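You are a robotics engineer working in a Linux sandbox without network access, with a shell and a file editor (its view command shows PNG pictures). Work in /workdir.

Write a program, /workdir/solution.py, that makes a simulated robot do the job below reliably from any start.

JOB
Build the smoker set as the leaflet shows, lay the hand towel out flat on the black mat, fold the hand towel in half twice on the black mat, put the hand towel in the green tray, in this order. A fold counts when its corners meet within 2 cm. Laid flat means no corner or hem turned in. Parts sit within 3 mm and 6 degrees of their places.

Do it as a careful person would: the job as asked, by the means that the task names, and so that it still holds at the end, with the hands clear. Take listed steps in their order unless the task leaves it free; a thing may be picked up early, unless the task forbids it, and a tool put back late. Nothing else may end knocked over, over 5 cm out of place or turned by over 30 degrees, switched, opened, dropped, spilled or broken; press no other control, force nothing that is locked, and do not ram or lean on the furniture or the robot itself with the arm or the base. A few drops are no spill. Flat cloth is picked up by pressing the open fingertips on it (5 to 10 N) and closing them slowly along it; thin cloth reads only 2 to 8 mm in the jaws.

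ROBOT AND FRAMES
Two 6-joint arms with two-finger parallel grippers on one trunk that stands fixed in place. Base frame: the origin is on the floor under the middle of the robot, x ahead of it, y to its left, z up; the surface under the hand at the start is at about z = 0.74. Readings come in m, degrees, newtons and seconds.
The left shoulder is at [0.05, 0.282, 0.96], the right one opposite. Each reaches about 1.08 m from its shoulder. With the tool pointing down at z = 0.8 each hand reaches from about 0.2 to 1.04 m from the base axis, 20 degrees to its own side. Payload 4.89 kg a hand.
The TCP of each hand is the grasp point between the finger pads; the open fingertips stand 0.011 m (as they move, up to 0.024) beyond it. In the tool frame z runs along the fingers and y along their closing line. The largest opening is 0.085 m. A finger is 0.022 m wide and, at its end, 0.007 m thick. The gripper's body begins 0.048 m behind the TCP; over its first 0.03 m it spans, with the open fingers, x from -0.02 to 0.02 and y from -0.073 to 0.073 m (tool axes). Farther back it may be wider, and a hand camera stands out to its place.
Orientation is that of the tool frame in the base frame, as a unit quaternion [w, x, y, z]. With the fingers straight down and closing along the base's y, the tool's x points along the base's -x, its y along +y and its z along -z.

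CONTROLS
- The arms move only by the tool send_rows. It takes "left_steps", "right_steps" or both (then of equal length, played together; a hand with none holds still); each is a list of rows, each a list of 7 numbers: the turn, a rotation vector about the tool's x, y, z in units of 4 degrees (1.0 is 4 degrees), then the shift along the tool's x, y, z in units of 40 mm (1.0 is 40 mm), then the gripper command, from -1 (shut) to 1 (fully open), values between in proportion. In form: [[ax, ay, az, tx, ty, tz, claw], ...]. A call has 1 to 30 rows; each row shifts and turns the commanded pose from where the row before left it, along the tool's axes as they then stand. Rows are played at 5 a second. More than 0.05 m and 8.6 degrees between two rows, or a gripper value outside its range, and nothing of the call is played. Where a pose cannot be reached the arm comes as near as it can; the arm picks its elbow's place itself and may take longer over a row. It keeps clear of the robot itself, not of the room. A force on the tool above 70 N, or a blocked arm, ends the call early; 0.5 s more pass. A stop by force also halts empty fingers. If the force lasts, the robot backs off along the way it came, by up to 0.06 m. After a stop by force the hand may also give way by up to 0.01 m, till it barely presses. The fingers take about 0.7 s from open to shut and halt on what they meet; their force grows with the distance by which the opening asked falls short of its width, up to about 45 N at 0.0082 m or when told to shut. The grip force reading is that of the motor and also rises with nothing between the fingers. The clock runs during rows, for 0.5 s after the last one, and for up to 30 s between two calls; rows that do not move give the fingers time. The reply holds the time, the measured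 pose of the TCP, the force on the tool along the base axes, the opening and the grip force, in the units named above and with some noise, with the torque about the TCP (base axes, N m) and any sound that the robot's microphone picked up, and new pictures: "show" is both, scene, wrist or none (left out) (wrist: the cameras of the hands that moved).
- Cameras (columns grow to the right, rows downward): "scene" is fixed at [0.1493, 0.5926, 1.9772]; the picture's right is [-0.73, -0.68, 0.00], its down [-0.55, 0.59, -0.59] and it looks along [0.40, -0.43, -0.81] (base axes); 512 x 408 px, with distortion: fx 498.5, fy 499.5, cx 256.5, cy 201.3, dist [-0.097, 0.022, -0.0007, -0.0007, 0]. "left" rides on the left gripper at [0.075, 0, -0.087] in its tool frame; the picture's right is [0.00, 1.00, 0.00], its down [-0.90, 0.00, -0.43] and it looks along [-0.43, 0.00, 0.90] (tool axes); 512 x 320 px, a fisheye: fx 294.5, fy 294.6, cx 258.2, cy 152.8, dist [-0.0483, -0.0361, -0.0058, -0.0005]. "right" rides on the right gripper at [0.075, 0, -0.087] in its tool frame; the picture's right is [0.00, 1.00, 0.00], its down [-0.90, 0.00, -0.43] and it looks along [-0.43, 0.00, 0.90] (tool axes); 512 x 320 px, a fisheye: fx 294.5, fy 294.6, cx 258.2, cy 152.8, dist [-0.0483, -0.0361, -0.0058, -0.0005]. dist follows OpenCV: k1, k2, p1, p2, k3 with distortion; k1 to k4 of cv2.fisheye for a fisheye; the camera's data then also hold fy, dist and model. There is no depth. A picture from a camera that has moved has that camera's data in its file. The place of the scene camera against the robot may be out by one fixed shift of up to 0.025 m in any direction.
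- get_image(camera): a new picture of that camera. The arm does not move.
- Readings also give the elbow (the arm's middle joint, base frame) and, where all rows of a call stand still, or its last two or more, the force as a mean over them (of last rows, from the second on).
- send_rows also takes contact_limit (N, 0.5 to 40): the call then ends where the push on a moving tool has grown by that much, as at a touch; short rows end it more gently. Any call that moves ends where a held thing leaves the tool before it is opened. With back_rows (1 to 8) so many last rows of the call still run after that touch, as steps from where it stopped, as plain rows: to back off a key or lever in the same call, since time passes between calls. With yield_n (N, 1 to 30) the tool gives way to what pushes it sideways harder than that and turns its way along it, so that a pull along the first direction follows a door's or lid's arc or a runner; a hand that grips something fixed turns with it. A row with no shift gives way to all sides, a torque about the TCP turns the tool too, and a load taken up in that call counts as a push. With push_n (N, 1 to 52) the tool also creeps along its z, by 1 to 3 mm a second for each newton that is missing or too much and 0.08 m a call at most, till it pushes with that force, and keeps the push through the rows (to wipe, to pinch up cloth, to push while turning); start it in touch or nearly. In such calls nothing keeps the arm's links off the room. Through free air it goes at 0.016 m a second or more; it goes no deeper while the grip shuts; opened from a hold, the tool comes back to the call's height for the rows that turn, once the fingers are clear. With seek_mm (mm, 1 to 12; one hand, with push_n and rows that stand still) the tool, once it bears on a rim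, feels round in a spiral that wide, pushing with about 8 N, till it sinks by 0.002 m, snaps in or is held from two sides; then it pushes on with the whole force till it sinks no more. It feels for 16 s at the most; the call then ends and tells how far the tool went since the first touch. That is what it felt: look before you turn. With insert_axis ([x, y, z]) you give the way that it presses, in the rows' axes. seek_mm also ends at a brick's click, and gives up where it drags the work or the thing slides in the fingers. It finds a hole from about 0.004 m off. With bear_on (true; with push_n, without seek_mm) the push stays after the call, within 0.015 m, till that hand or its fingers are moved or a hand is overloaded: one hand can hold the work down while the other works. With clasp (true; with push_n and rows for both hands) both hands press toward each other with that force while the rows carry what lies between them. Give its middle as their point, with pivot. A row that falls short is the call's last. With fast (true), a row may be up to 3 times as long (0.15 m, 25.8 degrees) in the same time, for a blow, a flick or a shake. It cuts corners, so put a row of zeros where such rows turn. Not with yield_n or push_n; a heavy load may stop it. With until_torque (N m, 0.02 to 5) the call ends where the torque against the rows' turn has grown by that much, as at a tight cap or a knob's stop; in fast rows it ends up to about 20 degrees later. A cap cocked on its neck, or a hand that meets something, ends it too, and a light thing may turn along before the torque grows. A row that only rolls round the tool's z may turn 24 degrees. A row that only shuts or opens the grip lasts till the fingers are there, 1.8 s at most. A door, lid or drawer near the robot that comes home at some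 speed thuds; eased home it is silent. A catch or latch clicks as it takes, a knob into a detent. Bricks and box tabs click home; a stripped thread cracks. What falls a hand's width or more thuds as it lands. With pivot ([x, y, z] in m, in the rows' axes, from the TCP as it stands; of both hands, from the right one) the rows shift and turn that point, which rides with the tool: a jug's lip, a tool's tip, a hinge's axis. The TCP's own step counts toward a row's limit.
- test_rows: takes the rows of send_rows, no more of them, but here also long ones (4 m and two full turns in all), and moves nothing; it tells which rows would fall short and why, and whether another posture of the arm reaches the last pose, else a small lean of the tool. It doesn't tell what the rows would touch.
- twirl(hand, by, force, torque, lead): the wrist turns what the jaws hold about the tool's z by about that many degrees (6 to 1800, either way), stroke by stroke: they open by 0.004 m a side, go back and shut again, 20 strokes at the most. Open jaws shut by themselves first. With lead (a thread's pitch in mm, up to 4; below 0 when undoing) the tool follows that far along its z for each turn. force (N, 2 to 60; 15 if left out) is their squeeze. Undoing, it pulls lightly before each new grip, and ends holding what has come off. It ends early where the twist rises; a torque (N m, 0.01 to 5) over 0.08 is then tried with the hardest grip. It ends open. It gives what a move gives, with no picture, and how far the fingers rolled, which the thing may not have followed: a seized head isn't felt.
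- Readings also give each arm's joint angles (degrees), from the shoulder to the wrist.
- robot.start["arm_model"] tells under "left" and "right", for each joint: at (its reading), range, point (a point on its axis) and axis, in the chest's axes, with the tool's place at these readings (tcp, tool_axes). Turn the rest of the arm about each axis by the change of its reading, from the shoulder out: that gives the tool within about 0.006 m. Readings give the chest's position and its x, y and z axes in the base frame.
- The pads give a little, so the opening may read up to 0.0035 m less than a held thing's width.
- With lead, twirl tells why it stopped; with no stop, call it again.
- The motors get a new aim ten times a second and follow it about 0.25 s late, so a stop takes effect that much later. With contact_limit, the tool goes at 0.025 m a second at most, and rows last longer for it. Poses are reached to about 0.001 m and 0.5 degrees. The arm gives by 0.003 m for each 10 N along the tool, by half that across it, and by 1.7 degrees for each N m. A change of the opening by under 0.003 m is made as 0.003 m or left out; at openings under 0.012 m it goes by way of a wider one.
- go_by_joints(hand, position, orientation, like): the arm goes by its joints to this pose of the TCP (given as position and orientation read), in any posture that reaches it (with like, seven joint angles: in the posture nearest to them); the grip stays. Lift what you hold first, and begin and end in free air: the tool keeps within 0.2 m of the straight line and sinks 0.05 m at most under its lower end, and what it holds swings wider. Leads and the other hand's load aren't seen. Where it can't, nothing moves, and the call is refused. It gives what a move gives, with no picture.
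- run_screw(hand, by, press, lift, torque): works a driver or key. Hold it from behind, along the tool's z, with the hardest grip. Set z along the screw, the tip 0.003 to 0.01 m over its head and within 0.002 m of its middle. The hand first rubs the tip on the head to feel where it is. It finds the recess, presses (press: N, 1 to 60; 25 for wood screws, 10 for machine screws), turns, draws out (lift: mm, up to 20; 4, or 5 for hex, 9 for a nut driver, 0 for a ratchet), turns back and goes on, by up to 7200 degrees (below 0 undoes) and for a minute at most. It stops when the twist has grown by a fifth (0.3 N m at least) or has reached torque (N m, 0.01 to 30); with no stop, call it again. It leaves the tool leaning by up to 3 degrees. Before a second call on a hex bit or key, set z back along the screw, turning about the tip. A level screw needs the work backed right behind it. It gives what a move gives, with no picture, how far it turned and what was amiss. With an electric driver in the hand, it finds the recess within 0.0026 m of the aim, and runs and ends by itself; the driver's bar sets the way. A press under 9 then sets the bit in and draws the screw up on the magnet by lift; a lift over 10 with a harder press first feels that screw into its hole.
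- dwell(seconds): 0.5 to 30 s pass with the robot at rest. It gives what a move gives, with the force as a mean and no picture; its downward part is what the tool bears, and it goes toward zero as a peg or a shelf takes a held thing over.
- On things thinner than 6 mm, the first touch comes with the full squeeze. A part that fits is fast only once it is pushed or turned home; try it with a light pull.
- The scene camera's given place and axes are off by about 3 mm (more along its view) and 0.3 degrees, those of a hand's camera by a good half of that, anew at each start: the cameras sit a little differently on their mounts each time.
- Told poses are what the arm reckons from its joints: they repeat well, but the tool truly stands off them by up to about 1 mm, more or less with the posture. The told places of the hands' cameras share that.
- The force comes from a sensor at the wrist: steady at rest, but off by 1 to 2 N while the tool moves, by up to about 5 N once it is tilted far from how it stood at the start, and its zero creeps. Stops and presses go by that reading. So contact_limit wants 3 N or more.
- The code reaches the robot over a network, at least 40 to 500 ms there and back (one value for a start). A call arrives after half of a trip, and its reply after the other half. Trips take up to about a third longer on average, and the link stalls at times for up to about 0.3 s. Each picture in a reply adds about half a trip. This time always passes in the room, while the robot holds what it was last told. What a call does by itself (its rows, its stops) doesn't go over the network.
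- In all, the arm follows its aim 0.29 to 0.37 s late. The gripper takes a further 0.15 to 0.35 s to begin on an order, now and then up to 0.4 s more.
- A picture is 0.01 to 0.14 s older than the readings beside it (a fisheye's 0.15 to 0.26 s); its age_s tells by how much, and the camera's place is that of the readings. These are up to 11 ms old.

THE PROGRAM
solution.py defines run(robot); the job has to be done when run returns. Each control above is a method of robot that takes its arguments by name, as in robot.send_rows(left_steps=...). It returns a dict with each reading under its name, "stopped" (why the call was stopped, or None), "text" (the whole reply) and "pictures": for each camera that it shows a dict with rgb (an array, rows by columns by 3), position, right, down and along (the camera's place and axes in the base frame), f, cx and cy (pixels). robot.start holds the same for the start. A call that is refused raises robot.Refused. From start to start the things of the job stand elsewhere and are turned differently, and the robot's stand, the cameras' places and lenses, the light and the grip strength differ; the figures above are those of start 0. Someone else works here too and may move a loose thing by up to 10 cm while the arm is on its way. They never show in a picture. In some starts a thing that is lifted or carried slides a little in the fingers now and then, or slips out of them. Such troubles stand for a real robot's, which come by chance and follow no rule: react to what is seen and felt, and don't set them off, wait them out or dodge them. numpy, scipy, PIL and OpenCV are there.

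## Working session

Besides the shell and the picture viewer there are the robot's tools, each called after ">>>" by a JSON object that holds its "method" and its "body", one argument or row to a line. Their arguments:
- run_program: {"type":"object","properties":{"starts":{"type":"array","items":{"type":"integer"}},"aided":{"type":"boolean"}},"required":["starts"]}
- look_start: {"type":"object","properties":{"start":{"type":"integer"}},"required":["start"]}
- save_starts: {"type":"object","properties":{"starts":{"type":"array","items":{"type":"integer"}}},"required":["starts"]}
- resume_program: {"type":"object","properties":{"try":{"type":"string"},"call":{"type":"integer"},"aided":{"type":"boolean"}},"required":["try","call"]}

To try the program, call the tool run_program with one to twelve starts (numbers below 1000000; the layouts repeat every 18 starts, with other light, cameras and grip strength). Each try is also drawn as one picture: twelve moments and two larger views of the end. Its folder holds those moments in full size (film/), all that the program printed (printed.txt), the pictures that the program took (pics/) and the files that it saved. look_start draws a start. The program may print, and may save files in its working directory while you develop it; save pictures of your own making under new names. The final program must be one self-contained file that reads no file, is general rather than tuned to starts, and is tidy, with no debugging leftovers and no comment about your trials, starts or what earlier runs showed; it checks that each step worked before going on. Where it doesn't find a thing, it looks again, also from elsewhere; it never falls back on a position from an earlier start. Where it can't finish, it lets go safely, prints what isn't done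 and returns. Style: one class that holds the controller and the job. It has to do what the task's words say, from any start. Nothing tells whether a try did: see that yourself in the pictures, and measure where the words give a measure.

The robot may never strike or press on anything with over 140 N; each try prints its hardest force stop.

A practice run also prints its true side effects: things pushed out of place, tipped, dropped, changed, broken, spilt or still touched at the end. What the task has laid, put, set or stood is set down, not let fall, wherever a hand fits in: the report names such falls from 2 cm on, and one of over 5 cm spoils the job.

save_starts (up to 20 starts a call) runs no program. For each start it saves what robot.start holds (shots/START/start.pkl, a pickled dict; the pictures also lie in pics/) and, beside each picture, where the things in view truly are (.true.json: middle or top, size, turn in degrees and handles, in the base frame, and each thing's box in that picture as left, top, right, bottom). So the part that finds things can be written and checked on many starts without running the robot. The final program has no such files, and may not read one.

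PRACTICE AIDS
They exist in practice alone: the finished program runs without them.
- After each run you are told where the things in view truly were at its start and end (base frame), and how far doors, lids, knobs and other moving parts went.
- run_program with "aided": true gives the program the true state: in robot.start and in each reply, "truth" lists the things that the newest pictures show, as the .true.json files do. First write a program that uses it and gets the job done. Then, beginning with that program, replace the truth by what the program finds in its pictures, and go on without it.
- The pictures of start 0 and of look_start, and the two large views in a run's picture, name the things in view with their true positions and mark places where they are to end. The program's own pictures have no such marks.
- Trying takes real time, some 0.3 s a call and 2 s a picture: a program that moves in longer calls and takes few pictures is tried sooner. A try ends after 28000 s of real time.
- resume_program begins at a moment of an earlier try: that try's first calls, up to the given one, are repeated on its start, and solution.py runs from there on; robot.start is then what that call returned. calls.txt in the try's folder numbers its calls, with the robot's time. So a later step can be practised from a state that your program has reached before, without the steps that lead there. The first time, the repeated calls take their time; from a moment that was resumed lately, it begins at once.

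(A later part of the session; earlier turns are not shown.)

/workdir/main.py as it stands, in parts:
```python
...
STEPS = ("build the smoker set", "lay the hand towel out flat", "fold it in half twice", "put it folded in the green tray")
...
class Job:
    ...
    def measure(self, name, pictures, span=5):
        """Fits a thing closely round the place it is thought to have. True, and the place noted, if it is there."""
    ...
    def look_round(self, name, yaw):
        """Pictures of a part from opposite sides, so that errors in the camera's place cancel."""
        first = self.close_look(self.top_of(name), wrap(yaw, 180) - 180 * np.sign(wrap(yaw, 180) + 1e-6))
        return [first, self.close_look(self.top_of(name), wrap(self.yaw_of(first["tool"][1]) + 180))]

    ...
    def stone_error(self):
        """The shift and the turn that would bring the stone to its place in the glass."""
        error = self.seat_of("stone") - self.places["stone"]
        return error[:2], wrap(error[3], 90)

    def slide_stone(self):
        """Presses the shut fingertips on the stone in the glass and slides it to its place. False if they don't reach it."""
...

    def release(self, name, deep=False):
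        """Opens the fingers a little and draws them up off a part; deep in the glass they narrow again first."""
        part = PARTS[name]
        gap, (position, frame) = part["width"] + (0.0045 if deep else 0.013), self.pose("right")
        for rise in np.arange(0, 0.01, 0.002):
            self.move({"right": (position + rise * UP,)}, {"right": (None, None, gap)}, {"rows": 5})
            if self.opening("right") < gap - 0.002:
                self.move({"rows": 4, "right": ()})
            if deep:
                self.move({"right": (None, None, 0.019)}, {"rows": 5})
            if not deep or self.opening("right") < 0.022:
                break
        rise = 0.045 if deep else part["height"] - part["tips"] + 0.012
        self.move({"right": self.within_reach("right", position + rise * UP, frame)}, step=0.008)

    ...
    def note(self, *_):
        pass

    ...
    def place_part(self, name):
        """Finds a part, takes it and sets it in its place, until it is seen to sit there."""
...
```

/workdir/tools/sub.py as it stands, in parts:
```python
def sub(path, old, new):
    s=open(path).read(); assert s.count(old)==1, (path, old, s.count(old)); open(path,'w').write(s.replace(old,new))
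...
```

>>> {"method": "run_program", "body": {
  "starts": [219,220,221,222,223,224],
  "aided": true
}}

```text
start 219: the program ran to its end; ended at 235 s after 88 calls; force stops 0; side effects: none; picture: runs/024_start219/film.png
truly, at the start (base frame, m): slate serving board middle [0.715, -0.24, 0.747], turned -90.0 degrees; copper coaster middle [0.625, -0.453, 0.748], turned 21.0 degrees; small whisky glass middle [0.588, -0.261, 0.78], turned 154.0 degrees; grey chilling stone middle [0.431, -0.188, 0.752], turned -177.0 degrees; oak smoker top middle [0.475, -0.27, 0.759], turned -100.0 degrees; steel chip basket middle [0.589, -0.18, 0.751], turned -142.0 degrees; walnut smoker lid middle [0.52, -0.502, 0.757], turned -2.0 degrees; red oak chip tin middle [0.52, -0.148, 0.763], turned 77.0 degrees; blue almond dish middle [0.524, -0.373, 0.754], turned 20.0 degrees; hand towel middle [0.547, 0.412, 0.757], its own corners [[0.526, 0.46, 0.743], [0.464, 0.377, 0.745], [0.496, 0.312, 0.746], [0.558, 0.456, 0.775]], 36% lying open; black mat top [0.605, 0.095, 0.742], turned -90.0 degrees; tray top [0.767, 0.407, 0.744], turned -86.0 degrees; green tray middle [0.767, 0.407, 0.75], turned -86.0 degrees
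truly, at the end (base frame, m): slate serving board middle [0.715, -0.24, 0.747], turned -90.0 degrees; copper coaster middle [0.715, -0.24, 0.756], turned 38.0 degrees; small whisky glass middle [0.714, -0.238, 0.792], turned 148.0 degrees; grey chilling stone middle [0.714, -0.24, 0.776], turned -180.0 degrees; oak smoker top middle [0.528, -0.293, 0.759], turned -104.0 degrees; steel chip basket middle [0.589, -0.18, 0.751], turned -142.0 degrees; walnut smoker lid middle [0.52, -0.502, 0.757], turned -2.0 degrees; red oak chip tin middle [0.52, -0.148, 0.763], turned 77.0 degrees; blue almond dish middle [0.524, -0.373, 0.754], turned 20.0 degrees; hand towel middle [0.547, 0.412, 0.757], its own corners [[0.526, 0.46, 0.743], [0.464, 0.377, 0.745], [0.496, 0.312, 0.746], [0.558, 0.456, 0.775]], 36% lying open; black mat top [0.605, 0.095, 0.742], turned -90.0 degrees; tray top [0.767, 0.407, 0.744], turned -86.0 degrees; green tray middle [0.767, 0.407, 0.75], turned -86.0 degrees; pink gift box inner wall middle [0.59, -0.721, 0.741], turned to -0.0 degrees (shut 90.0, open 0.0)
truly, parts that move: pink gift box inner wall turns from 90 (shut) to 0 (open) degrees: -0 at the start, -0 to -0 on the way, -0 at the end; pink gift box wall top turns from 90 (shut) to 0 (open) degrees: -0 at the start, -0 to -0 on the way, -0 at the end; pink gift box front wall turns from 90 (shut) to 0 (open) degrees: -0 at the start, -0 to -0 on the way, -0 at the end; pink gift box left front ear turns from 90 (shut) to 0 (open) degrees: -0 at the start, -0 to -0 on the way, -0 at the end
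STONE [0.2 6.5] -11.8 true stone [-1. -6.] glass [-1. -1. 45.] yaw 12
TOUCH -0.6 [0.  0.  0.8] 
SLID [-0.1 -0.1 -0.9] [ 0.  -2.3  4.2] 
STONE [ 1.5 -0.3] -0.2 true stone [-1.  0.] glass [-1.  2. 45.] yaw 0
True
Not done: build the smoker set; lay the hand towel out flat; fold it in half twice; put it folded in the green tray. Stopped because this practice try ends after the stone.

start 220: the program ran to its end; ended at 300 s after 116 calls; force stops 0; side effects: none; picture: runs/024_start220/film.png
truly, at the start (base frame, m): slate serving board middle [0.785, -0.069, 0.749], turned -90.0 degrees; copper coaster middle [0.617, -0.142, 0.748], turned 33.0 degrees; small whisky glass middle [0.593, -0.475, 0.78], turned -13.0 degrees; grey chilling stone middle [0.691, -0.111, 0.752], turned 100.0 degrees; oak smoker top middle [0.589, -0.272, 0.759], turned 49.0 degrees; steel chip basket middle [0.538, -0.082, 0.751], turned -166.0 degrees; walnut smoker lid middle [0.81, -0.243, 0.757], turned -149.0 degrees; red oak chip tin middle [0.695, -0.406, 0.763], turned -150.0 degrees; blue almond dish middle [0.896, -0.296, 0.754], turned 30.0 degrees; hand towel middle [0.614, 0.477, 0.757], its own corners [[0.578, 0.515, 0.743], [0.543, 0.418, 0.746], [0.585, 0.372, 0.759], [0.614, 0.525, 0.771]], 36% lying open; black mat top [0.705, 0.145, 0.742], turned -90.0 degrees; tray top [0.864, 0.478, 0.744], turned -81.0 degrees; green tray middle [0.864, 0.478, 0.75], turned -81.0 degrees
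truly, at the end (base frame, m): slate serving board middle [0.787, -0.152, 0.748], turned -89.0 degrees; copper coaster middle [0.787, -0.152, 0.757], turned 34.0 degrees; small whisky glass middle [0.787, -0.151, 0.793], turned 10.0 degrees; grey chilling stone middle [0.785, -0.152, 0.777], turned 93.0 degrees; oak smoker top middle [0.589, -0.272, 0.759], turned 49.0 degrees; steel chip basket middle [0.538, -0.082, 0.751], turned -166.0 degrees; walnut smoker lid middle [0.805, -0.352, 0.757], turned 150.0 degrees; red oak chip tin middle [0.695, -0.406, 0.763], turned -150.0 degrees; blue almond dish middle [0.896, -0.296, 0.754], turned 30.0 degrees; hand towel middle [0.614, 0.477, 0.757], its own corners [[0.578, 0.515, 0.743], [0.543, 0.418, 0.746], [0.585, 0.372, 0.759], [0.614, 0.525, 0.771]], 36% lying open; black mat top [0.705, 0.145, 0.742], turned -90.0 degrees; tray top [0.864, 0.478, 0.744], turned -81.0 degrees; pink gift box inner wall middle [0.69, -0.671, 0.741], turned to -0.0 degrees (shut 90.0, open 0.0); pink gift box right front ear middle [0.587, -0.731, 0.741], turned to -0.0 degrees (shut 90.0, open 0.0)
truly, parts that move: pink gift box inner wall turns from 90 (shut) to 0 (open) degrees: -0 at the start, -0 to -0 on the way, -0 at the end; pink gift box front wall turns from 90 (shut) to 0 (open) degrees: -0 at the start, -0 to -0 on the way, -0 at the end; pink gift box left front ear turns from 90 (shut) to 0 (open) degrees: -0 at the start, -0 to -0 on the way, -0 at the end; pink gift box right front ear turns from 90 (shut) to 0 (open) degrees: -0 at the start, -0 to -0 on the way, -0 at the end; pink gift box wall top turns from 90 (shut) to 0 (open) degrees: -0 at the start, -0 to -0 on the way, -0 at the end
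STONE [3.5 2.8] -10.3 true stone [-4. -3.] glass [-1. -1. 45.] yaw 10
TOUCH 0.2 [-0.2 -0.1  1.4] 
SLID [-0.8 -0.3  0.1] [-0.6 -0.4  3.3] 
STONE [2.  0.1] -2.2 true stone [-2.  0.] glass [ 0.  1. 45.] yaw 2
True
Not done: build the smoker set; lay the hand towel out flat; fold it in half twice; put it folded in the green tray. Stopped because this practice try ends after the stone.

start 221: the program ran to its end; ended at 240 s after 89 calls; force stops 0; side effects: none; picture: runs/024_start221/film.png
truly, at the start (base frame, m): slate serving board middle [0.878, -0.271, 0.747], turned 176.0 degrees; copper coaster middle [0.653, -0.49, 0.748], turned -102.0 degrees; small whisky glass middle [0.667, -0.308, 0.78], turned -58.0 degrees; grey chilling stone middle [0.668, -0.154, 0.752], turned 57.0 degrees; oak smoker top middle [0.524, -0.256, 0.759], turned -106.0 degrees; steel chip basket middle [0.521, -0.162, 0.751], turned -16.0 degrees; walnut smoker lid middle [0.696, -0.221, 0.757], turned -175.0 degrees; red oak chip tin middle [0.562, -0.353, 0.763], turned 97.0 degrees; blue almond dish middle [0.535, -0.502, 0.754], turned -54.0 degrees; hand towel middle [0.575, 0.369, 0.759], its own corners [[0.541, 0.411, 0.743], [0.504, 0.304, 0.745], [0.534, 0.269, 0.767], [0.71, 0.448, 0.743]], 41% lying open; black mat top [0.655, 0.095, 0.742], turned -90.0 degrees; tray top [0.857, 0.421, 0.744], turned -79.0 degrees; green tray middle [0.857, 0.421, 0.75], turned -79.0 degrees; leaflet middle [0.921, 0.023, 0.873], turned -90.0 degrees
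truly, at the end (base frame, m): slate serving board middle [0.878, -0.271, 0.747], turned 176.0 degrees; copper coaster middle [0.878, -0.27, 0.756], turned -36.0 degrees; small whisky glass middle [0.877, -0.27, 0.792], turned -38.0 degrees; grey chilling stone middle [0.878, -0.272, 0.776], turned -180.0 degrees; oak smoker top middle [0.524, -0.256, 0.759], turned -106.0 degrees; steel chip basket middle [0.521, -0.162, 0.751], turned -16.0 degrees; walnut smoker lid middle [0.696, -0.221, 0.757], turned -175.0 degrees; red oak chip tin middle [0.562, -0.353, 0.763], turned 97.0 degrees; blue almond dish middle [0.535, -0.502, 0.754], turned -54.0 degrees; hand towel middle [0.575, 0.369, 0.759], its own corners [[0.541, 0.411, 0.743], [0.504, 0.304, 0.745], [0.534, 0.269, 0.767], [0.71, 0.448, 0.743]], 41% lying open; black mat top [0.655, 0.095, 0.742], turned -90.0 degrees; tray top [0.857, 0.421, 0.744], turned -79.0 degrees; pink gift box inner wall middle [0.64, -0.721, 0.741], turned to -0.0 degrees (shut 90.0, open 0.0)
truly, parts that move: pink gift box inner wall turns from 90 (shut) to 0 (open) degrees: -0 at the start, -0 to -0 on the way, -0 at the end; pink gift box wall top turns from 90 (shut) to 0 (open) degrees: -0 at the start, -0 to -0 on the way, -0 at the end; pink gift box front wall turns from 90 (shut) to 0 (open) degrees: -0 at the start, -0 to -0 on the way, -0 at the end; pink gift box right front ear turns from 90 (shut) to 0 (open) degrees: -0 at the start, -0 to -0 on the way, -0 at the end; pink gift box left front ear turns from 90 (shut) to 0 (open) degrees: -0 at the start, -0 to -0 on the way, -0 at the end
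STONE [-4.   0.1] -15.0 true stone [ 4. -1.] glass [ 1.  0. 45.] yaw 15
TOUCH -0.4 [-0.2  0.2  1.3] 
SLID [ 0.4 -0.5 -0.3] [0.9 0.  3. ] 
STONE [-0.1  0.7] -4.9 true stone [ 0. -1.] glass [-1.  1. 45.] yaw 4
True
Not done: build the smoker set; lay the hand towel out flat; fold it in half twice; put it folded in the green tray. Stopped because this practice try ends after the stone.

start 222: the program ran to its end; ended at 216 s after 89 calls; force stops 0; side effects: none; picture: runs/024_start222/film.png
truly, at the start (base frame, m): slate serving board middle [0.712, -0.296, 0.747], turned -88.0 degrees; copper coaster middle [0.608, -0.217, 0.748], turned -95.0 degrees; small whisky glass middle [0.591, -0.353, 0.78], turned -80.0 degrees; grey chilling stone middle [0.577, -0.439, 0.752], turned 26.0 degrees; oak smoker top middle [0.479, -0.335, 0.759], turned -20.0 degrees; steel chip basket middle [0.58, -0.149, 0.751], turned 73.0 degrees; walnut smoker lid middle [0.508, -0.231, 0.757], turned 60.0 degrees; red oak chip tin middle [0.561, -0.553, 0.763], turned -38.0 degrees; blue almond dish middle [0.479, -0.453, 0.754], turned 84.0 degrees; hand towel middle [0.497, 0.345, 0.757], its own corners [[0.492, 0.396, 0.743], [0.407, 0.337, 0.745], [0.409, 0.271, 0.752], [0.522, 0.385, 0.77]], 36% lying open; black mat top [0.605, 0.045, 0.742], turned -90.0 degrees; tray top [0.769, 0.365, 0.744], turned -80.0 degrees; green tray middle [0.769, 0.365, 0.75], turned -80.0 degrees; leaflet middle [0.874, -0.03, 0.873], turned -90.0 degrees
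truly, at the end (base frame, m): slate serving board middle [0.712, -0.296, 0.747], turned -88.0 degrees; copper coaster middle [0.711, -0.295, 0.756], turned -73.0 degrees; small whisky glass middle [0.713, -0.295, 0.792], turned -71.0 degrees; oak smoker top middle [0.479, -0.335, 0.759], turned -20.0 degrees; steel chip basket middle [0.58, -0.149, 0.751], turned 73.0 degrees; walnut smoker lid middle [0.508, -0.231, 0.757], turned 60.0 degrees; red oak chip tin middle [0.561, -0.553, 0.763], turned -38.0 degrees; blue almond dish middle [0.479, -0.453, 0.754], turned 84.0 degrees; hand towel middle [0.497, 0.345, 0.757], its own corners [[0.492, 0.396, 0.743], [0.407, 0.337, 0.745], [0.409, 0.271, 0.752], [0.522, 0.385, 0.77]], 36% lying open; black mat top [0.605, 0.045, 0.742], turned -90.0 degrees; tray top [0.769, 0.365, 0.744], turned -80.0 degrees; green tray middle [0.769, 0.365, 0.75], turned -80.0 degrees
truly, parts that move: pink gift box inner wall turns from 90 (shut) to 0 (open) degrees: -0 at the start, -0 to -0 on the way, -0 at the end; pink gift box wall top turns from 90 (shut) to 0 (open) degrees: -0 at the start, -0 to -0 on the way, -0 at the end; pink gift box front wall turns from 90 (shut) to 0 (open) degrees: -0 at the start, -0 to -0 on the way, -0 at the end; pink gift box right front ear turns from 90 (shut) to 0 (open) degrees: -0 at the start, -0 to -0 on the way, -0 at the end
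STONE [4.4 1.1] -8.6 true stone [-5. -1.] glass [-1.  0. 45.] yaw 10
TOUCH -0.6 [0.4 0.4 0.7] 
SLID [-0.4  0.5 -0.5] [-0.3  0.   2.5] 
STONE [-0.1 -0.6] -0.9 true stone [0. 1.] glass [ 1.  1. 45.] yaw 1
True
Not done: build the smoker set; lay the hand towel out flat; fold it in half twice; put it folded in the green tray. Stopped because this practice try ends after the stone.

start 223: the program ran to its end; ended at 315 s after 126 calls; force stops 0; side effects: none; picture: runs/024_start223/film.png
truly, at the start (base frame, m): slate serving board middle [0.712, -0.285, 0.747], turned -90.0 degrees; copper coaster middle [0.479, -0.243, 0.748], turned 157.0 degrees; small whisky glass middle [0.579, -0.366, 0.78], turned 156.0 degrees; grey chilling stone middle [0.434, -0.368, 0.752], turned 95.0 degrees; oak smoker top middle [0.566, -0.494, 0.759], turned 24.0 degrees; steel chip basket middle [0.624, -0.19, 0.751], turned 3.0 degrees; walnut smoker lid middle [0.527, -0.165, 0.757], turned 2.0 degrees; red oak chip tin middle [0.501, -0.321, 0.763], turned 0.0 degrees; blue almond dish middle [0.814, -0.392, 0.754], turned -18.0 degrees; hand towel middle [0.516, 0.329, 0.76], its own corners [[0.492, 0.374, 0.743], [0.446, 0.267, 0.746], [0.474, 0.233, 0.772], [0.505, 0.372, 0.772]], 30% lying open; black mat top [0.605, 0.045, 0.742], turned -90.0 degrees; tray top [0.752, 0.368, 0.744], turned -90.0 degrees; green tray middle [0.752, 0.368, 0.75], turned -90.0 degrees; leaflet middle [0.874, -0.03, 0.873], turned -90.0 degrees
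truly, at the end (base frame, m): slate serving board middle [0.712, -0.285, 0.747], turned -90.0 degrees; copper coaster middle [0.711, -0.284, 0.756], turned 98.0 degrees; small whisky glass middle [0.712, -0.284, 0.792], turned 167.0 degrees; grey chilling stone middle [0.584, 0.003, 0.754], turned 90.0 degrees; oak smoker top middle [0.566, -0.494, 0.759], turned 24.0 degrees; steel chip basket middle [0.624, -0.19, 0.751], turned 3.0 degrees; walnut smoker lid middle [0.527, -0.165, 0.757], turned 2.0 degrees; red oak chip tin middle [0.498, -0.382, 0.763], turned 5.0 degrees; blue almond dish middle [0.814, -0.392, 0.754], turned -18.0 degrees; hand towel middle [0.516, 0.329, 0.76], its own corners [[0.492, 0.374, 0.743], [0.446, 0.267, 0.746], [0.474, 0.233, 0.772], [0.505, 0.372, 0.772]], 30% lying open; black mat top [0.605, 0.045, 0.742], turned -90.0 degrees; tray top [0.752, 0.368, 0.744], turned -90.0 degrees; green tray middle [0.752, 0.368, 0.75], turned -90.0 degrees
truly, parts that move: pink gift box inner wall turns from 90 (shut) to 0 (open) degrees: -0 at the start, -0 to -0 on the way, -0 at the end; pink gift box wall top turns from 90 (shut) to 0 (open) degrees: -0 at the start, -0 to -0 on the way, -0 at the end
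Not done: build the smoker set; lay the hand towel out flat; fold it in half twice; put it folded in the green tray. Stopped because practice time cap.

start 224: the program ran to its end; ended at 231 s after 98 calls; force stops 0; side effects: none; picture: runs/024_start224/film.png
truly, at the start (base frame, m): slate serving board middle [0.704, -0.176, 0.749], turned 96.0 degrees; copper coaster middle [0.573, -0.208, 0.748], turned 89.0 degrees; small whisky glass middle [0.478, -0.148, 0.78], turned 54.0 degrees; grey chilling stone middle [0.637, -0.403, 0.752], turned 1.0 degrees; oak smoker top middle [0.474, -0.269, 0.759], turned -80.0 degrees; steel chip basket middle [0.598, -0.322, 0.751], turned 105.0 degrees; walnut smoker lid middle [0.74, -0.378, 0.757], turned -24.0 degrees; red oak chip tin middle [0.561, -0.407, 0.763], turned -37.0 degrees; blue almond dish middle [0.446, -0.413, 0.754], turned 43.0 degrees; hand towel middle [0.529, 0.44, 0.758], its own corners [[0.492, 0.495, 0.743], [0.465, 0.381, 0.746], [0.482, 0.342, 0.749], [0.544, 0.464, 0.762]], 38% lying open; black mat top [0.605, 0.095, 0.742], turned -90.0 degrees; tray top [0.786, 0.426, 0.744], turned -89.0 degrees; leaflet middle [0.874, 0.02, 0.873], turned -90.0 degrees; green tray middle [0.786, 0.426, 0.75], turned -89.0 degrees
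truly, at the end (base frame, m): slate serving board middle [0.707, -0.21, 0.747], turned 96.0 degrees; copper coaster middle [0.708, -0.209, 0.756], turned 85.0 degrees; small whisky glass middle [0.707, -0.21, 0.792], turned 38.0 degrees; grey chilling stone middle [0.707, -0.21, 0.776], turned 8.0 degrees; oak smoker top middle [0.474, -0.269, 0.759], turned -80.0 degrees; steel chip basket middle [0.598, -0.322, 0.751], turned 105.0 degrees; walnut smoker lid middle [0.74, -0.378, 0.757], turned -24.0 degrees; red oak chip tin middle [0.561, -0.407, 0.763], turned -37.0 degrees; blue almond dish middle [0.446, -0.413, 0.754], turned 43.0 degrees; hand towel middle [0.529, 0.44, 0.758], its own corners [[0.492, 0.495, 0.743], [0.465, 0.381, 0.746], [0.482, 0.342, 0.749], [0.544, 0.464, 0.762]], 38% lying open; black mat top [0.605, 0.095, 0.742], turned -90.0 degrees; tray top [0.786, 0.426, 0.744], turned -89.0 degrees; green tray middle [0.786, 0.426, 0.75], turned -89.0 degrees; pink gift box inner wall middle [0.59, -0.721, 0.741], turned to -0.0 degrees (shut 90.0, open 0.0)
truly, parts that move: pink gift box inner wall turns from 90 (shut) to 0 (open) degrees: -0 at the start, -0 to -0 on the way, -0 at the end; pink gift box wall top turns from 90 (shut) to 0 (open) degrees: -0 at the start, -0 to -0 on the way, -0 at the end; pink gift box front wall turns from 90 (shut) to 0 (open) degrees: -0 at the start, -0 to -0 on the way, -0 at the end; pink gift box left front ear turns from 90 (shut) to 0 (open) degrees: -0 at the start, -0 to -0 on the way, -0 at the end
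STONE [-0.8 -3.5] -5.4 true stone [0. 4.] glass [ 0.  2. 45.] yaw 6
TOUCH -0.1 [ 0.  -0.4  0.2] 
SLID [ 0.6  0.1 -0.1] [0.7 1.1 4.6] 
STONE [-0.7  0.4] -1.3 true stone [0. 0.] glass [ 0.  0. 45.] yaw 2
True
Not done: build the smoker set; lay the hand towel out flat; fold it in half twice; put it folded in the green tray. Stopped because this practice try ends after the stone.
```

```bash
cd /workdir; cat build.sh final.sh; ls src; grep -n "def lower_stone" -A32 src/30_parts.py; grep -n "def sits_right" -A150 src/30_parts.py; diff main.py solution.py
```

```text
#!/bin/bash
cd /workdir; cat src/*.py > main.py
#!/bin/bash
cd /workdir; ./build.sh
python3 - <<'P'
import re
s=open('/workdir/main.py').read()
s=s.replace("    def note(self, *_):\n        pass\n\n","")
s=re.sub(r'^ *self\.note\(.*\n','',s,flags=re.M)
s=re.sub(r'\n+(    # -{20,} )',r'\n\n\1',s)
s=re.sub(r'\n+def run\(robot\)',r'\n\n\ndef run(robot)',s)
assert 'note(' not in s
open('/workdir/solution.py','w').write(s)
P
python3 -m pyflakes solution.py 2>&1 | head; wc solution.py; awk '{ if (length($0)>132) print NR": "length($0) }' solution.py
00_head.py
10_motion.py
20_vision.py
30_parts.py
35_fallen.py
40_towel.py
90_tail.py
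308:    def lower_stone(self, grip, place, yaw):
309-        """Lowers the stone as deep into the glass as the fingers fit. True if it got there."""
310-        position, frame = self.holding(grip, place[:3] + STONE_DROP * UP, yaw)
311-        self.move({"right": (position + 0.05 * UP, frame)}, {"rows": 1}, {"right": (position, frame)}, step=0.004, contact_limit=4)
312-        return self.pose("right")[0][2] < position[2] + 0.004
313-
314-    def stone_error(self):
315-        """The shift and the turn that would bring the stone to its place in the glass."""
316-        error = self.seat_of("stone") - self.places["stone"]
317-        return error[:2], wrap(error[3], 90)
318-
319-    def slide_stone(self):
320-        """Presses the shut fingertips on the stone in the glass and slides it to its place. False if they don't reach it."""
321-        shift, spin = self.stone_error()
322-        level = self.top_of("stone")[2] + tip_length(0)
323-        start, end = (at(self.places["glass"][:2] + part * shift, level) for part in (-0.5, 0.5))
324-        yaw = wrap(bearing(shift), 180)
325-        frame, turned = downward(yaw), downward(yaw + spin)
326-        above = start + 0.055 * UP
327-        if not self.reaches("right", above, frame) or not self.travel({"right": (above, frame, 0.0)}, 0.17, rests=4):
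328-            return False
329-        self.move({"right": (start + 0.006 * UP,)}, {"rows": 1}, {"right": (start - 0.004 * UP,), "step": 0.001},
330-                  step=0.005, contact_limit=3)
331-        short = self.pose("right")[0][2] - level
332-        self.note("TOUCH", short * 1000, self.state["right_wrist_force"])
333-        if short < 0.002:
334-            self.move({"right": (), "rows": 3}, {"right": (end + short * UP, turned), "rows": 6}, {"rows": 3}, push_n=4)
335-            self.note("SLID", (self.pose("right")[0] - end) * 1000, self.state["right_wrist_force"])
336-        self.move({"right": (self.pose("right")[0] + 0.055 * UP,)}, step=0.008)
337-        return short < 0.002
338-
339-    def centre_stone(self):
340-        """Slides the stone, which has to be let go above the glass's floor, until it is seen in its place."""
393:    def sits_right(self, name, tolerance):
394-        """Looks at a part in its seat from two sides. True if it is there and in the middle of its seat."""
395-        pictures = self.look_round("glass" if name == "stone" else name, self.places["board"][3])
396-        in_recess = PARTS[name]["on"] == "board"
397-        if in_recess:
398-            self.measure("board", pictures, 2)
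399-        if not self.measure(name, pictures, 6) or in_recess and not self.stands_level(name, pictures):
400-            del self.places[name]
401-            return False
402-        error = self.places[name] - self.seat_of(name)
403-        self.note("SITS", name, error[:3] * 1000, wrap(error[3], PARTS[name].get("period", 1)))
404-        return name == "stone" or self.stands_level(name, pictures) and np.linalg.norm(error[:2]) < tolerance
405-
406-    def note(self, *_):
407-        pass
408-
409-    def locate_part(self, name, goal):
410-        """Makes sure of a loose part's place and its neighbours', searching for it and standing it up if need be."""
411-        loose, pictures = [other for other in PARTS if other not in self.seated], []
412-        for _ in range(14):
413-            foot = axis = None
414-            if name in self.places:
415-                frames = self.plan_grip(name, goal)
416-                close = self.look_round(name, self.yaw_of(frames[0]) if frames else 0.0)
417-                if self.measure(name, close) and self.stands_level(name, close):
418-                    foot, axis = self.right_way_round(name, close, self.places[name][:3], UP)
419-                    if axis[2] > 0:
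420-                        return self.confirm_places([other for other in loose if other != name], close)
421-                del self.places[name]
422-            if foot is None and pictures and name in PROFILES:
423-                foot, axis = self.find_fallen(name, pictures)
424-            if foot is None:
425-                pictures = self.search(loose)
426-            elif axis[2] > 0.987:
427-                self.places[name] = np.array([*foot, 0.0])
428-                return
429-            else:
430-                self.turn_over(name, foot, axis)
431-                pictures = []
432-        raise RuntimeError(f"the {name} was not found standing on the table")
433-
434-    def pick_up(self, name, goal):
435-        """Grips a part so that it can be set down at a goal. Returns the grip or None, and the hand's yaw there."""
436-        frames = self.plan_grip(name, goal)
437-        if frames is None:
438-            raise RuntimeError(f"there is no room to handle the {name}")
439-        return self.take(name, frames[0]), self.yaw_of(frames[1])
440-
441-    def place_part(self, name):
442-        """Finds a part, takes it and sets it in its place, until it is seen to sit there."""
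443-        known = False
444-        for attempt in range(12):
445-            if not known:
446-                self.locate_part(name, self.seat_of(name))
447-                if name == "tin":
448-                    self.read_tin()
449-            grip, yaw = self.pick_up(name, self.seat_of(name))
450-            known = grip is not None and self.set_in(name, grip, yaw)
451-            if grip is not None and not known:
452-                self.locate_board()
453-                seat = self.seat_of(name)
454-                known = span_of([self.places.get(name, seat)[:3], seat[:3]]) < 0.004
455-                if known:
456-                    self.places[name] = seat
457-            if known and self.sits_right(name, 0.0022 + 0.00007 * attempt):
458-                self.seated.append(name)
459-                return
460-            known = known and name in self.places
461-        raise RuntimeError(f"the {name} could not be set in its place")
462-
463-    def free_place(self, name, near, room):
464-        """A level place for a part, near a point, with some room round it, and out of the board's way off the mat."""
465-        away, overlap = self.board_overlap()
466-        spots = plan_grid(self.on_mat(0, -0.22), (0.14, 0.34), 0.02, self.mat_yaw).reshape(-1, 2)
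467-        spots = spots[within(spots, self.mat, self.mat_yaw, MAT, -0.04) | ~within(spots, self.mat, self.mat_yaw, MAT, 0.04)]
468-
469-        def worth(spot):
470-            free = min(self.clearance(at([spot], self.table), [name]), self.beside(spot - overlap * away, "board"))
471-            return min(free, room) - 0.1 * np.linalg.norm(spot - near[:2])
472-
473-        spot = max(spots, key=worth)
474-        return np.array([*spot, self.ground(name, spot), 0.0])
475-
476-    def open_place(self, name):
477-        """A place about the middle of the mat where the hand can get at a part from all sides."""
478-        return self.free_place(name, self.on_mat(-0.02, -0.03), 0.14)
479-
480-    def move_aside(self, name):
481-        goal = self.free_place(name, self.places[name], 0.07)
482-        self.locate_part(name, goal)
483-        grip, yaw = self.pick_up(name, goal)
484-        if grip is not None:
485-            self.set_down(name, grip, goal, yaw)
486-        self.locate_part(name, goal)
487-
488-    def clear_mat(self):
489-        """Pushes the board off the mat, if it lies on it, with the fingertips against its end; parts make way first."""
490-        for _ in range(10):
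491-            board, (away, distance) = self.places["board"], self.board_overlap()
492-            if distance < 0.005:
493-                return
494-            frame, gap = downward(bearing(away)), 0.05
495-            start = at(board[:2] - away * (BOARD[0] / 2 + 0.021), self.table + 0.006 + tip_length(gap))
496-            moving = np.concatenate([start + hand_points(gap) @ frame.T,
497-                                     at(board[:2] + rectangle_edges(BOARD, 0, part=1)[:, 0, :2] @ axes(board[3]), self.table)])
498-            swept = moving + np.linspace(0, distance + 0.014, 12)[:, None, None] * at(away, 0)
499-            in_the_way = [name for name in PARTS if name in self.places and name not in self.seated
500-                          and np.any((self.beside(swept, name) < 0.01) & (swept[..., 2] < self.top_of(name)[2] + 0.01))]
501-            if in_the_way:
502-                self.move_aside(in_the_way[0])
503-                continue
504-            self.travel({"right": (start + 0.04 * UP, frame, gap)}, 0.2)
505-            if self.move({"right": (start,)}, step=0.005, contact_limit=5):
506-                self.move({"right": (start + at(away, 0) * (distance + 0.014),)}, step=0.004, contact_limit=20)
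507-            end = self.pose("right")[0]
508-            self.move({"right": (end - at(away, 0) * 0.012,)}, {"right": (end + at(-0.012 * away, 0.04),)}, step=0.012)
509-            board[:2] += away * max(0, (end - start)[:2] @ away - 0.01)
510-            board[2] = self.ground("board", board)
511-            self.follow_board()
512-            self.locate_board()
513-        raise RuntimeError("the board could not be moved off the mat")
514-
515-    def build_smoker(self):
516-        """Sets the parts in the leaflet's order; the tall, clear glass is located before anything is carried past it."""
517-        self.rest("left")
518-        self.locate_board()
519-        self.locate_part("glass", self.seat_of("glass"))
520-        self.clear_mat()
521-        for name in PARTS:
522-            self.place_part(name)
523-        self.clear_mat()
376a377,379
>         if "truth" in self.robot.start and self.state["time"] > 300 and not getattr(self, "late", 0):
>             self.late = 1
>             raise RuntimeError("practice time cap")
867a871,872
>         if "truth" in self.robot.start:
>             return
1057a1063,1064
>         if "truth" in self.robot.start:
>             position, frame = self.holding(grip, place[:3] + at(0.004 * heading(1e5 * place[0]), STONE_DROP + 0.009), yaw + 10)
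1153,1154c1160,1167
<     def note(self, *_):
<         pass
---
>     def note(self, *a):
>         if a[0] in ("TOUCH", "SLID", "STONE"):
>             t = {x["name"]: x for x in self.state.get("truth", [])}
>             b, g, k = (t.get(n) for n in ("slate serving board", "small whisky glass", "grey chilling stone"))
>             extra = ""
>             if a[0] == "STONE" and b and g and k:
>                 extra = "true stone %s glass %s yaw %d" % (np.round((np.array(k["centre"]) - b["centre"]) * 1000)[:2], np.round((np.array(g["centre"]) - b["centre"]) * 1000), wrap(k["yaw"] - b["yaw"], 90))
>             print(a[0], *[np.round(x, 1) for x in a[1:]], extra)
1269a1283,1285
>             if name == "stone" and "truth" in self.robot.start:
>                 print(self.centre_stone())
>                 raise RuntimeError("this practice try ends after the stone")
```

```bash
cd /workdir; cat src/9*; cat tools/sub.py
```

```text
def run(robot):
    Job(robot).run()
def sub(path, old, new):
    s=open(path).read(); assert s.count(old)==1, (path, old, s.count(old)); open(path,'w').write(s.replace(old,new))
H,M,V,P,F,T=['/workdir/src/'+n for n in('00_head.py','10_motion.py','20_vision.py','30_parts.py','35_fallen.py','40_towel.py')]
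```

```bash
cd /workdir; grep -n "    def run" -B3 -A60 src/40_towel.py; sed -n 1,75p src/00_head.py; grep -n "def seat_of" -A25 src/*.py;  grep -n "def measure" -A40 src/*.py
```

```text
582-        if self.mat is not None:
583-            self.rest(*HANDS)
584-
585:    def run(self):
586-        try:
587-            self.survey()
588-            self.build_smoker()
589-            self.put_towel_away()
590-            print("Done: the smoker set is built and the folded hand towel lies in the green tray.")
591-        except Exception as reason:
592-            print(f"Not done: {'; '.join(self.left_to_do)}. Stopped because {reason}.")
593-        finally:
594-            self.let_go_safely()
"""Builds the smoker set, then spreads the hand towel, folds it twice and puts it in the tray."""
import functools
import itertools

import cv2
import numpy as np
from scipy import ndimage
from scipy.optimize import least_squares
from scipy.spatial.transform import Rotation

STEPS = ("build the smoker set", "lay the hand towel out flat", "fold it in half twice", "put it folded in the green tray")
HANDS = ("left", "right")
SIDE = {"left": 1, "right": -1}
OTHER = {"left": "right", "right": "left"}
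UP = np.array([0.0, 0.0, 1.0])
FINGERS_DOWN = np.diag([-1.0, 1.0, -1.0])
CAMERA_AT = np.array([0.075, 0.0, -0.087])
OPEN = 0.085
UPPER_ARM, FOREARM = 0.425, 0.392
FULL_STRETCH = 0.809
FULL_ROLL = 168
TABLE = 0.74

MAT = np.array([0.336, 0.356])
MAT_THICKNESS = 0.002
TRAY = np.array([0.195, 0.195])
TRAY_HEIGHT = 0.02
TRAY_WALL = 0.005
TRAY_FLOOR = 0.002
TOWEL = 0.277
FOLD_TOLERANCE = 0.02
CORNER_GRIP = 0.025
STAND_HEIGHT = 0.27
STAND_LEAN = 27
BOARD = np.array([0.236, 0.09])
BOARD_TOP = 0.015
RECESS_SPACING = 0.0811
RECESSES = ((-RECESS_SPACING, 0.02225), (0.0, 0.0305), (RECESS_SPACING, 0.02225))
RECESS_FLOOR = 0.008
STONE = 0.024
STONE_DROP = 0.022
TIN_PLAIN_SIDE = 133

# A bite on a hem: how far the inner fingertip stands on the cloth, how far the outer one stands off it, how much of
# the closing is left to the outer one, and by how many degrees the hand leans so that the outer one scrapes the mat.
LAY_BITE = (0.03, 0.006, 0.0, 0)
FOLD_BITE = (0.042, 0.007, 1.0, 5)
# How far apart the corners may be seen in each attempt at folding; the last two settle for a worse fold and report it.
FOLD_LIMITS = (*np.linspace(0.018, 0.0195, 14), 0.023, 0.03)

# The parts in the leaflet's order. "rims" and "feet" are circles (radius, height) that show all round, and on the
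# camera's side only. The fingertips go down to the height "tips", where the part is "width" across. A part's foot
# ends at the height "seat" over the foot of the thing that it goes "on". One that isn't round has a "period" of turn.
PARTS = {
    "coaster": dict(radius=0.0295, height=0.016, width=0.059, tips=0.0105, on="board", seat=RECESS_FLOOR,
                    rims=((0.0293, 0.016), (0.0267, 0.016)), feet=((0.029, 0.0005),)),
    "glass": dict(radius=0.031, height=0.08, width=0.061, tips=0.055, on="coaster", seat=0.004,
                  rims=((0.0313, 0.08), (0.0285, 0.08)), feet=()),
    "stone": dict(radius=0.017, height=STONE, width=STONE, tips=0.0185, on="glass", seat=0.012, period=90),
    "top": dict(radius=0.036, height=0.038, width=0.045, tips=0.022, on="glass", seat=0.072,
                rims=((0.0134, 0.037), (0.0223, 0.038), (0.036, 0.017)), feet=((0.0365, 0.0085),)),
    "basket": dict(radius=0.0165, height=0.023, width=0.032, tips=0.014, on="top", seat=0.026,
                   rims=((0.0168, 0.023), (0.0145, 0.023)), feet=((0.012, 0.0005),)),
    "lid": dict(radius=0.0225, height=0.034, width=0.044, tips=0.005, on="top", seat=0.038,
                rims=((0.022, 0.018), (0.009, 0.0315)), feet=((0.0225, 0.0005),)),
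    "tin": dict(radius=0.022, height=0.047, width=0.043, tips=0.028, on="board", seat=RECESS_FLOOR, period=360,
                rims=((0.0211, 0.047),), feet=((0.0204, 0.0005), (0.021, 0.038))),
    "dish": dict(radius=0.025, height=0.028, width=0.049, tips=0.016, on="board", seat=RECESS_FLOOR,
                 rims=((0.0226, 0.0275), (0.0249, 0.027)), feet=((0.0206, 0.0005),)),
}
# The round parts, should one fall over: its outline as (radius, height) from the foot up, and the tilts at which it
# lies on a level top. Any of them may also stand, or lean on the board.
PROFILES = {
    "coaster": ((0.0293, 0), (0.0293, 0.016)),
    "glass": ((0.0245, 0), (0.0313, 0.08)),
src/30_parts.py:28:    def seat_of(self, name):
src/30_parts.py-29-        """Where a part's foot belongs, as (x, y, z, yaw); the tin goes to the robot's right, the dish to its left."""
src/30_parts.py-30-        board = self.places["board"]
src/30_parts.py-31-        along = {"tin": 1, "dish": -1}.get(name, 0) * RECESS_SPACING
src/30_parts.py-32-        yaw = wrap(board[3] + 90, 180) - 90
src/30_parts.py-33-        under = board if PARTS[name]["on"] == "board" else self.seat_of(PARTS[name]["on"])
src/30_parts.py-34-        return np.array([*(board[:2] + along * heading(yaw)), under[2] + PARTS[name]["seat"], yaw])
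src/30_parts.py-35-
src/30_parts.py-36-    def follow_board(self):
src/30_parts.py-37-        """Takes the parts that are in their seats to be there, wherever the board now is."""
src/30_parts.py-38-        for name in self.seated:
src/30_parts.py-39-            self.places[name] = self.seat_of(name)
src/30_parts.py-40-
src/30_parts.py-41-    def least_score(self, name):
src/30_parts.py-42-        """The edge score that shows a thing to be there; the board's recesses show less once they are filled."""
src/30_parts.py-43-        return 0.19 if name == "board" and self.seated else 0.3
src/30_parts.py-44-
src/30_parts.py-45-    def find_things(self, pictures, names):
src/30_parts.py-46-        """Searches the table for the board or loose parts, the most distinct first, and notes those it finds."""
src/30_parts.py-47-        grid = plan_grid(self.on_mat(0.06, -0.33), (0.3, 0.47), 0.0015)
src/30_parts.py-48-        fields = functools.lru_cache(None)(lambda z: self.edge_field(pictures, grid, self.table + z))
src/30_parts.py-49-        for name in [*names, *(self.seated if "board" in names else ())]:
src/30_parts.py-50-            self.places.pop(name, None)
src/30_parts.py-51-        for base, name in itertools.product((0, RECESS_FLOOR, BOARD_TOP), SEARCH_ORDER):
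src/30_parts.py-52-            if name not in names or name in self.places or (base and "board" not in self.places):
src/30_parts.py-53-                continue
src/30_parts.py:92:    def measure(self, name, pictures, span=5):
src/30_parts.py-93-        """Fits a thing closely round the place it is thought to have. True, and the place noted, if it is there."""
src/30_parts.py-94-        steps = np.array((0.0012, 0.0012, 0, {"board": 0.6, "stone": 3}.get(name, 0)))
src/30_parts.py-95-        fits = []
src/30_parts.py-96-        for picture in pictures:
src/30_parts.py-97-            edges = self.visible_edges(name, [picture])
src/30_parts.py-98-            place = self.fit_outline([picture], edges, self.places[name], steps, 1, span)[0]
src/30_parts.py-99-            fits.append(self.fit_outline([picture], edges, place, steps / 2, 3, 2))
src/30_parts.py-100-        places = np.array([place for place, score in fits if score > self.least_score(name)])
src/30_parts.py-101-        if not len(places) or np.ptp(places[:, :2], axis=0).max() > 0.006:
src/30_parts.py-102-            return False
src/30_parts.py-103-        self.places[name] = places.mean(0)
src/30_parts.py-104-        return True
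src/30_parts.py-105-
src/30_parts.py-106-    def stands_level(self, name, pictures):
src/30_parts.py-107-        """Whether pictures from two sides agree that a measured part is upright; some show stronger edges than others."""
src/30_parts.py-108-        score = self.outline_score(pictures, self.visible_edges(name, pictures), self.places[name][None])[0]
src/30_parts.py-109-        return name == "stone" or score > {"lid": 0.29, "tin": 0.45}.get(name, 0.4)
src/30_parts.py-110-
src/30_parts.py-111-    def shown_in_place(self, name, picture):
src/30_parts.py-112-        """Whether a picture shows a part where it is thought to stand."""
src/30_parts.py-113-        place, edges = self.places[name], self.visible_edges(name, [picture])
src/30_parts.py-114-        seen = self.edge_strength(picture, edges @ turn(UP, place[3]).T + place[:3] * [[1], [0], [0]])[1]
src/30_parts.py-115-        steps = (0.0015, 0.0015, 0, 3 * (name == "stone"))
src/30_parts.py-116-        return (seen.sum() > 0.4 * len(edges_of(name))
src/30_parts.py-117-                and self.fit_outline([picture], edges, place, steps, 2)[1] > self.least_score(name))
src/30_parts.py-118-
src/30_parts.py-119-    def confirm_places(self, names, pictures):
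src/30_parts.py-120-        """Makes sure that loose parts still stand where they did: looks at any that the pictures don't show there."""
src/30_parts.py-121-        strays = [name for name in names if name not in self.places]
src/30_parts.py-122-        for name in names:
src/30_parts.py-123-            if name in self.places and not any(self.shown_in_place(name, picture) for picture in pictures):
src/30_parts.py-124-                pictures = [self.close_look(self.top_of(name), self.yaw_of(self.pose("right")[1]), 0.28), *pictures]
src/30_parts.py-125-                if not self.shown_in_place(name, pictures[0]):
src/30_parts.py-126-                    strays.append(name)
src/30_parts.py-127-        if strays:
src/30_parts.py-128-            self.search(strays)
src/30_parts.py-129-
src/30_parts.py-130-    def look_round(self, name, yaw):
src/30_parts.py-131-        """Pictures of a part from opposite sides, so that errors in the camera's place cancel."""
src/30_parts.py-132-        first = self.close_look(self.top_of(name), wrap(yaw, 180) - 180 * np.sign(wrap(yaw, 180) + 1e-6))
```

```bash
cd /workdir; grep -n "left_to_do" -B2 -A4 src/*.py; sed -n 515,540p src/30_parts.py; sed -n 535,584p src/40_towel.py
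```

```text
src/00_head.py-266-        self.stands = None
src/00_head.py-267-        self.landings = [[np.array([-0.008, 0.005])], [np.zeros(2)]]
src/00_head.py:268:        self.left_to_do = STEPS
src/00_head.py-269-        self.random = np.random.default_rng(0)
src/00_head.py-270-
--
src/40_towel.py-558-        centre = self.on_mat(-0.07, 0.3)
src/40_towel.py-559-        for limit in FOLD_LIMITS:
src/40_towel.py:560:            self.left_to_do = STEPS[1:]
src/40_towel.py-561-            shape, centre = self.spread_towel(centre), self.mat
src/40_towel.py:562:            self.left_to_do = STEPS[2:]
src/40_towel.py-563-            shape = self.fold_towel(shape, limit)
src/40_towel.py-564-            if shape is None:
src/40_towel.py-565-                continue
src/40_towel.py:566:            self.left_to_do = STEPS[3:]
src/40_towel.py-567-            self.locate_tray()
src/40_towel.py-568-            if self.put_in_tray(shape):
src/40_towel.py-569-                centre = self.places["tray"][:2]
src/40_towel.py-570-                if self.lies_folded_in_tray(limit - 0.001):
src/40_towel.py-571-                    if limit < FOLD_TOLERANCE:
src/40_towel.py-572-                        return
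src/40_towel.py:573:                    self.left_to_do = STEPS[2:3]
src/40_towel.py-574-                    break
src/40_towel.py-575-        raise RuntimeError("the towel's corners were not seen to stay within 2 cm of each other")
src/40_towel.py-576-
src/40_towel.py-577-    def let_go_safely(self):
--
src/40_towel.py-590-            print("Done: the smoker set is built and the folded hand towel lies in the green tray.")
src/40_towel.py-591-        except Exception as reason:
src/40_towel.py:592:            print(f"Not done: {'; '.join(self.left_to_do)}. Stopped because {reason}.")
src/40_towel.py-593-        finally:
src/40_towel.py-594-            self.let_go_safely()
    def build_smoker(self):
        """Sets the parts in the leaflet's order; the tall, clear glass is located before anything is carried past it."""
        self.rest("left")
        self.locate_board()
        self.locate_part("glass", self.seat_of("glass"))
        self.clear_mat()
        for name in PARTS:
            self.place_part(name)
        self.clear_mat()
        if tray is not None and np.linalg.norm(tray[:2] - self.places["tray"][:2]) > 0.015:
            self.places["tray"] = tray
        *legs, last = self.trailing(self.places["tray"], TRAY_FLOOR)
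        if self.move(*legs, step=0.01):
            self.move(last, step=0.005, contact_limit=6)
        self.let_go(["left"], np.zeros(2), 0.06)
        return True

    def lies_folded_in_tray(self, limit):
        """Whether the towel is seen inside the tray, a quarter of its size, its corners within a limit."""
        tray = self.places["tray"]
        towel = self.look_at_towel(tray[:2], 0.016)
        shape = self.towel_rectangle(towel)
        if not within(towel["outline"], tray[:2], tray[3], TRAY).all() or np.abs(shape["size"] - 0.136).max() > 0.014:
            return False
        pile = self.look_at_corner(shape, 1, 0.018)
        self.note("INTRAY", [] if pile is None else (pile - pile[0]) @ axes(shape["yaw"]).T * 1000, -1 if pile is None else span_of(pile) * 1000)
        return pile is not None and span_of(pile) < limit

    # ------------------------------------------------------------------ the job

    def put_towel_away(self):
        """Lays the towel out, folds it and puts it in the tray; starts over whenever the corners come out apart."""
        centre = self.on_mat(-0.07, 0.3)
        for limit in FOLD_LIMITS:
            self.left_to_do = STEPS[1:]
            shape, centre = self.spread_towel(centre), self.mat
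            self.left_to_do = STEPS[2:]
            shape = self.fold_towel(shape, limit)
            if shape is None:
                continue
            self.left_to_do = STEPS[3:]
            self.locate_tray()
            if self.put_in_tray(shape):
                centre = self.places["tray"][:2]
                if self.lies_folded_in_tray(limit - 0.001):
                    if limit < FOLD_TOLERANCE:
                        return
                    self.left_to_do = STEPS[2:3]
                    break
        raise RuntimeError("the towel's corners were not seen to stay within 2 cm of each other")

    def let_go_safely(self):
        """Sets down whatever the hands hold and parks them."""
        for hand in HANDS:
            if self.gap[hand] == 0:
                self.let_go_of_load(hand, min(self.opening(hand) + 0.015, OPEN))
        if self.mat is not None:
            self.rest(*HANDS)
```

```bash
cd /workdir/tools; python3 - <<'E'
from sub import *
s=open(P).read()
a=s.index("    def centre_stone(self):"); b=s.index("    def release(self, name")
s=s[:a]+'''    def stone_within(self, distance, angle):
        shift, spin = self.stone_error()
        self.note("STONE", shift * 1000, spin)
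        return np.linalg.norm(shift) < distance and abs(spin) < angle

    def centre_stone(self):
        """Slides the stone, which has to be let go above the glass's floor, to its place. True if it is seen there."""
        for limits in STONE_LIMITS:
            if self.stone_within(*limits) or not self.slide_stone():
                break
            pictures = self.look_round("glass", self.places["board"][3])
            if not self.measure("stone", pictures, 6):
                return False
            self.measure("glass", pictures, 3)
        return self.stone_within(*PART_TOLERANCE)

'''+s[b:]
open(P,'w').write(s)
sub(H,'STONE_DROP = 0.022\n','STONE_DROP = 0.022\nPART_TOLERANCE = (0.003, 6)\n# How far off its place, and by how many degrees, the stone may be seen before each attempt at sliding it there.\nSTONE_LIMITS = ((0.0022, 4), (0.0024, 4.5), (0.0027, 5.5))\n')
sub(H,'        self.left_to_do = STEPS\n','        self.left_to_do = STEPS\n        self.flaws = []\n')
sub(P,'''            self.place_part(name)
''','''            self.place_part(name)
            if name == "stone" and not self.centre_stone():
                self.flaws.append("set the stone within 3 mm and 6 degrees of its place")
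''')
sub(T,'''            print("Done: the smoker set is built and the folded hand towel lies in the green tray.")
''','''            print(f"Not done: {'; '.join(self.flaws)}. The rest is done." if self.flaws else
                  "Done: the smoker set is built and the folded hand towel lies in the green tray.")
''')
sub(T,"""{'; '.join(self.left_to_do)}""","""{'; '.join([*self.flaws, *self.left_to_do])}""")
E
cd /workdir; ./final.sh; cp solution.py solution_final.py; cp -r src src_v13; diff solution_023.py solution_final.py
python3 - <<'E'
s=open('/workdir/main.py').read()
def rep(old,new):
    global s
    assert s.count(old)==1,(old,s.count(old)); s=s.replace(old,new)
lines=s.split('\n')
print('\n'.join(lines[372:386]))
E
```

```text
python3.13: No module named pyflakes
  2017  13782 117084 solution.py
41a42,44
> PART_TOLERANCE = (0.003, 6)
> # How far off its place, and by how many degrees, the stone may be seen before each attempt at sliding it there.
> STONE_LIMITS = ((0.0022, 4), (0.0024, 4.5), (0.0027, 5.5))
268a272
>         self.flaws = []
1057a1062,1099
>     def stone_error(self):
>         """The shift and the turn that would bring the stone to its place in the glass."""
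>         error = self.seat_of("stone") - self.places["stone"]
>         return error[:2], wrap(error[3], 90)
> 
>     def slide_stone(self):
>         """Presses the shut fingertips on the stone in the glass and slides it to its place. False if they don't reach it."""
>         shift, spin = self.stone_error()
>         level = self.top_of("stone")[2] + tip_length(0)
>         start, end = (at(self.places["glass"][:2] + part * shift, level) for part in (-0.5, 0.5))
>         yaw = wrap(bearing(shift), 180)
>         frame, turned = downward(yaw), downward(yaw + spin)
>         above = start + 0.055 * UP
>         if not self.reaches("right", above, frame) or not self.travel({"right": (above, frame, 0.0)}, 0.17, rests=4):
>             return False
>         self.move({"right": (start + 0.006 * UP,)}, {"rows": 1}, {"right": (start - 0.004 * UP,), "step": 0.001},
>                   step=0.005, contact_limit=3)
>         short = self.pose("right")[0][2] - level
>         if short < 0.002:
>             self.move({"right": (), "rows": 3}, {"right": (end + short * UP, turned), "rows": 6}, {"rows": 3}, push_n=4)
>         self.move({"right": (self.pose("right")[0] + 0.055 * UP,)}, step=0.008)
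>         return short < 0.002
> 
>     def stone_within(self, distance, angle):
>         shift, spin = self.stone_error()
>         return np.linalg.norm(shift) < distance and abs(spin) < angle
> 
>     def centre_stone(self):
>         """Slides the stone, which has to be let go above the glass's floor, to its place. True if it is seen there."""
>         for limits in STONE_LIMITS:
>             if self.stone_within(*limits) or not self.slide_stone():
>                 break
>             pictures = self.look_round("glass", self.places["board"][3])
>             if not self.measure("stone", pictures, 6):
>                 return False
>             self.measure("glass", pictures, 3)
>         return self.stone_within(*PART_TOLERANCE)
> 
1223a1266,1267
>             if name == "stone" and not self.centre_stone():
>                 self.flaws.append("set the stone within 3 mm and 6 degrees of its place")
1964c2008,2009
<             print("Done: the smoker set is built and the folded hand towel lies in the green tray.")
---
>             print(f"Not done: {'; '.join(self.flaws)}. The rest is done." if self.flaws else
>                   "Done: the smoker set is built and the folded hand towel lies in the green tray.")
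1966c2011
<             print(f"Not done: {'; '.join(self.left_to_do)}. Stopped because {reason}.")
---
>             print(f"Not done: {'; '.join([*self.flaws, *self.left_to_do])}. Stopped because {reason}.")
        for (position, frame, *_), (ahead, turned, gap) in zip([start] + way, way):
            spin = np.degrees(Rotation.from_matrix(frame.T @ turned).as_rotvec()) / 4
            shift = frame.T @ (ahead - position) / 0.04
            rows.append([float(v) for v in (*spin, *shift, np.clip(2 * gap / OPEN - 1, -1, 1))])
        return rows

    def move(self, *legs, step=0.04, **options):
        """Plays legs, each {hand: (position, axes, gap)} with None for 'as it is'. True if the hands got there."""
        ways = self.waypoints(legs, step)
        if self.room_along(ways) < min(0.025, self.arms_apart({}) - 0.002):
            return False
        rows = {hand: self.rows(self.pose(hand), way) for hand, way in ways.items()}
        count = len(next(iter(ways.values())))
        for first in range(0, count, 30):
```

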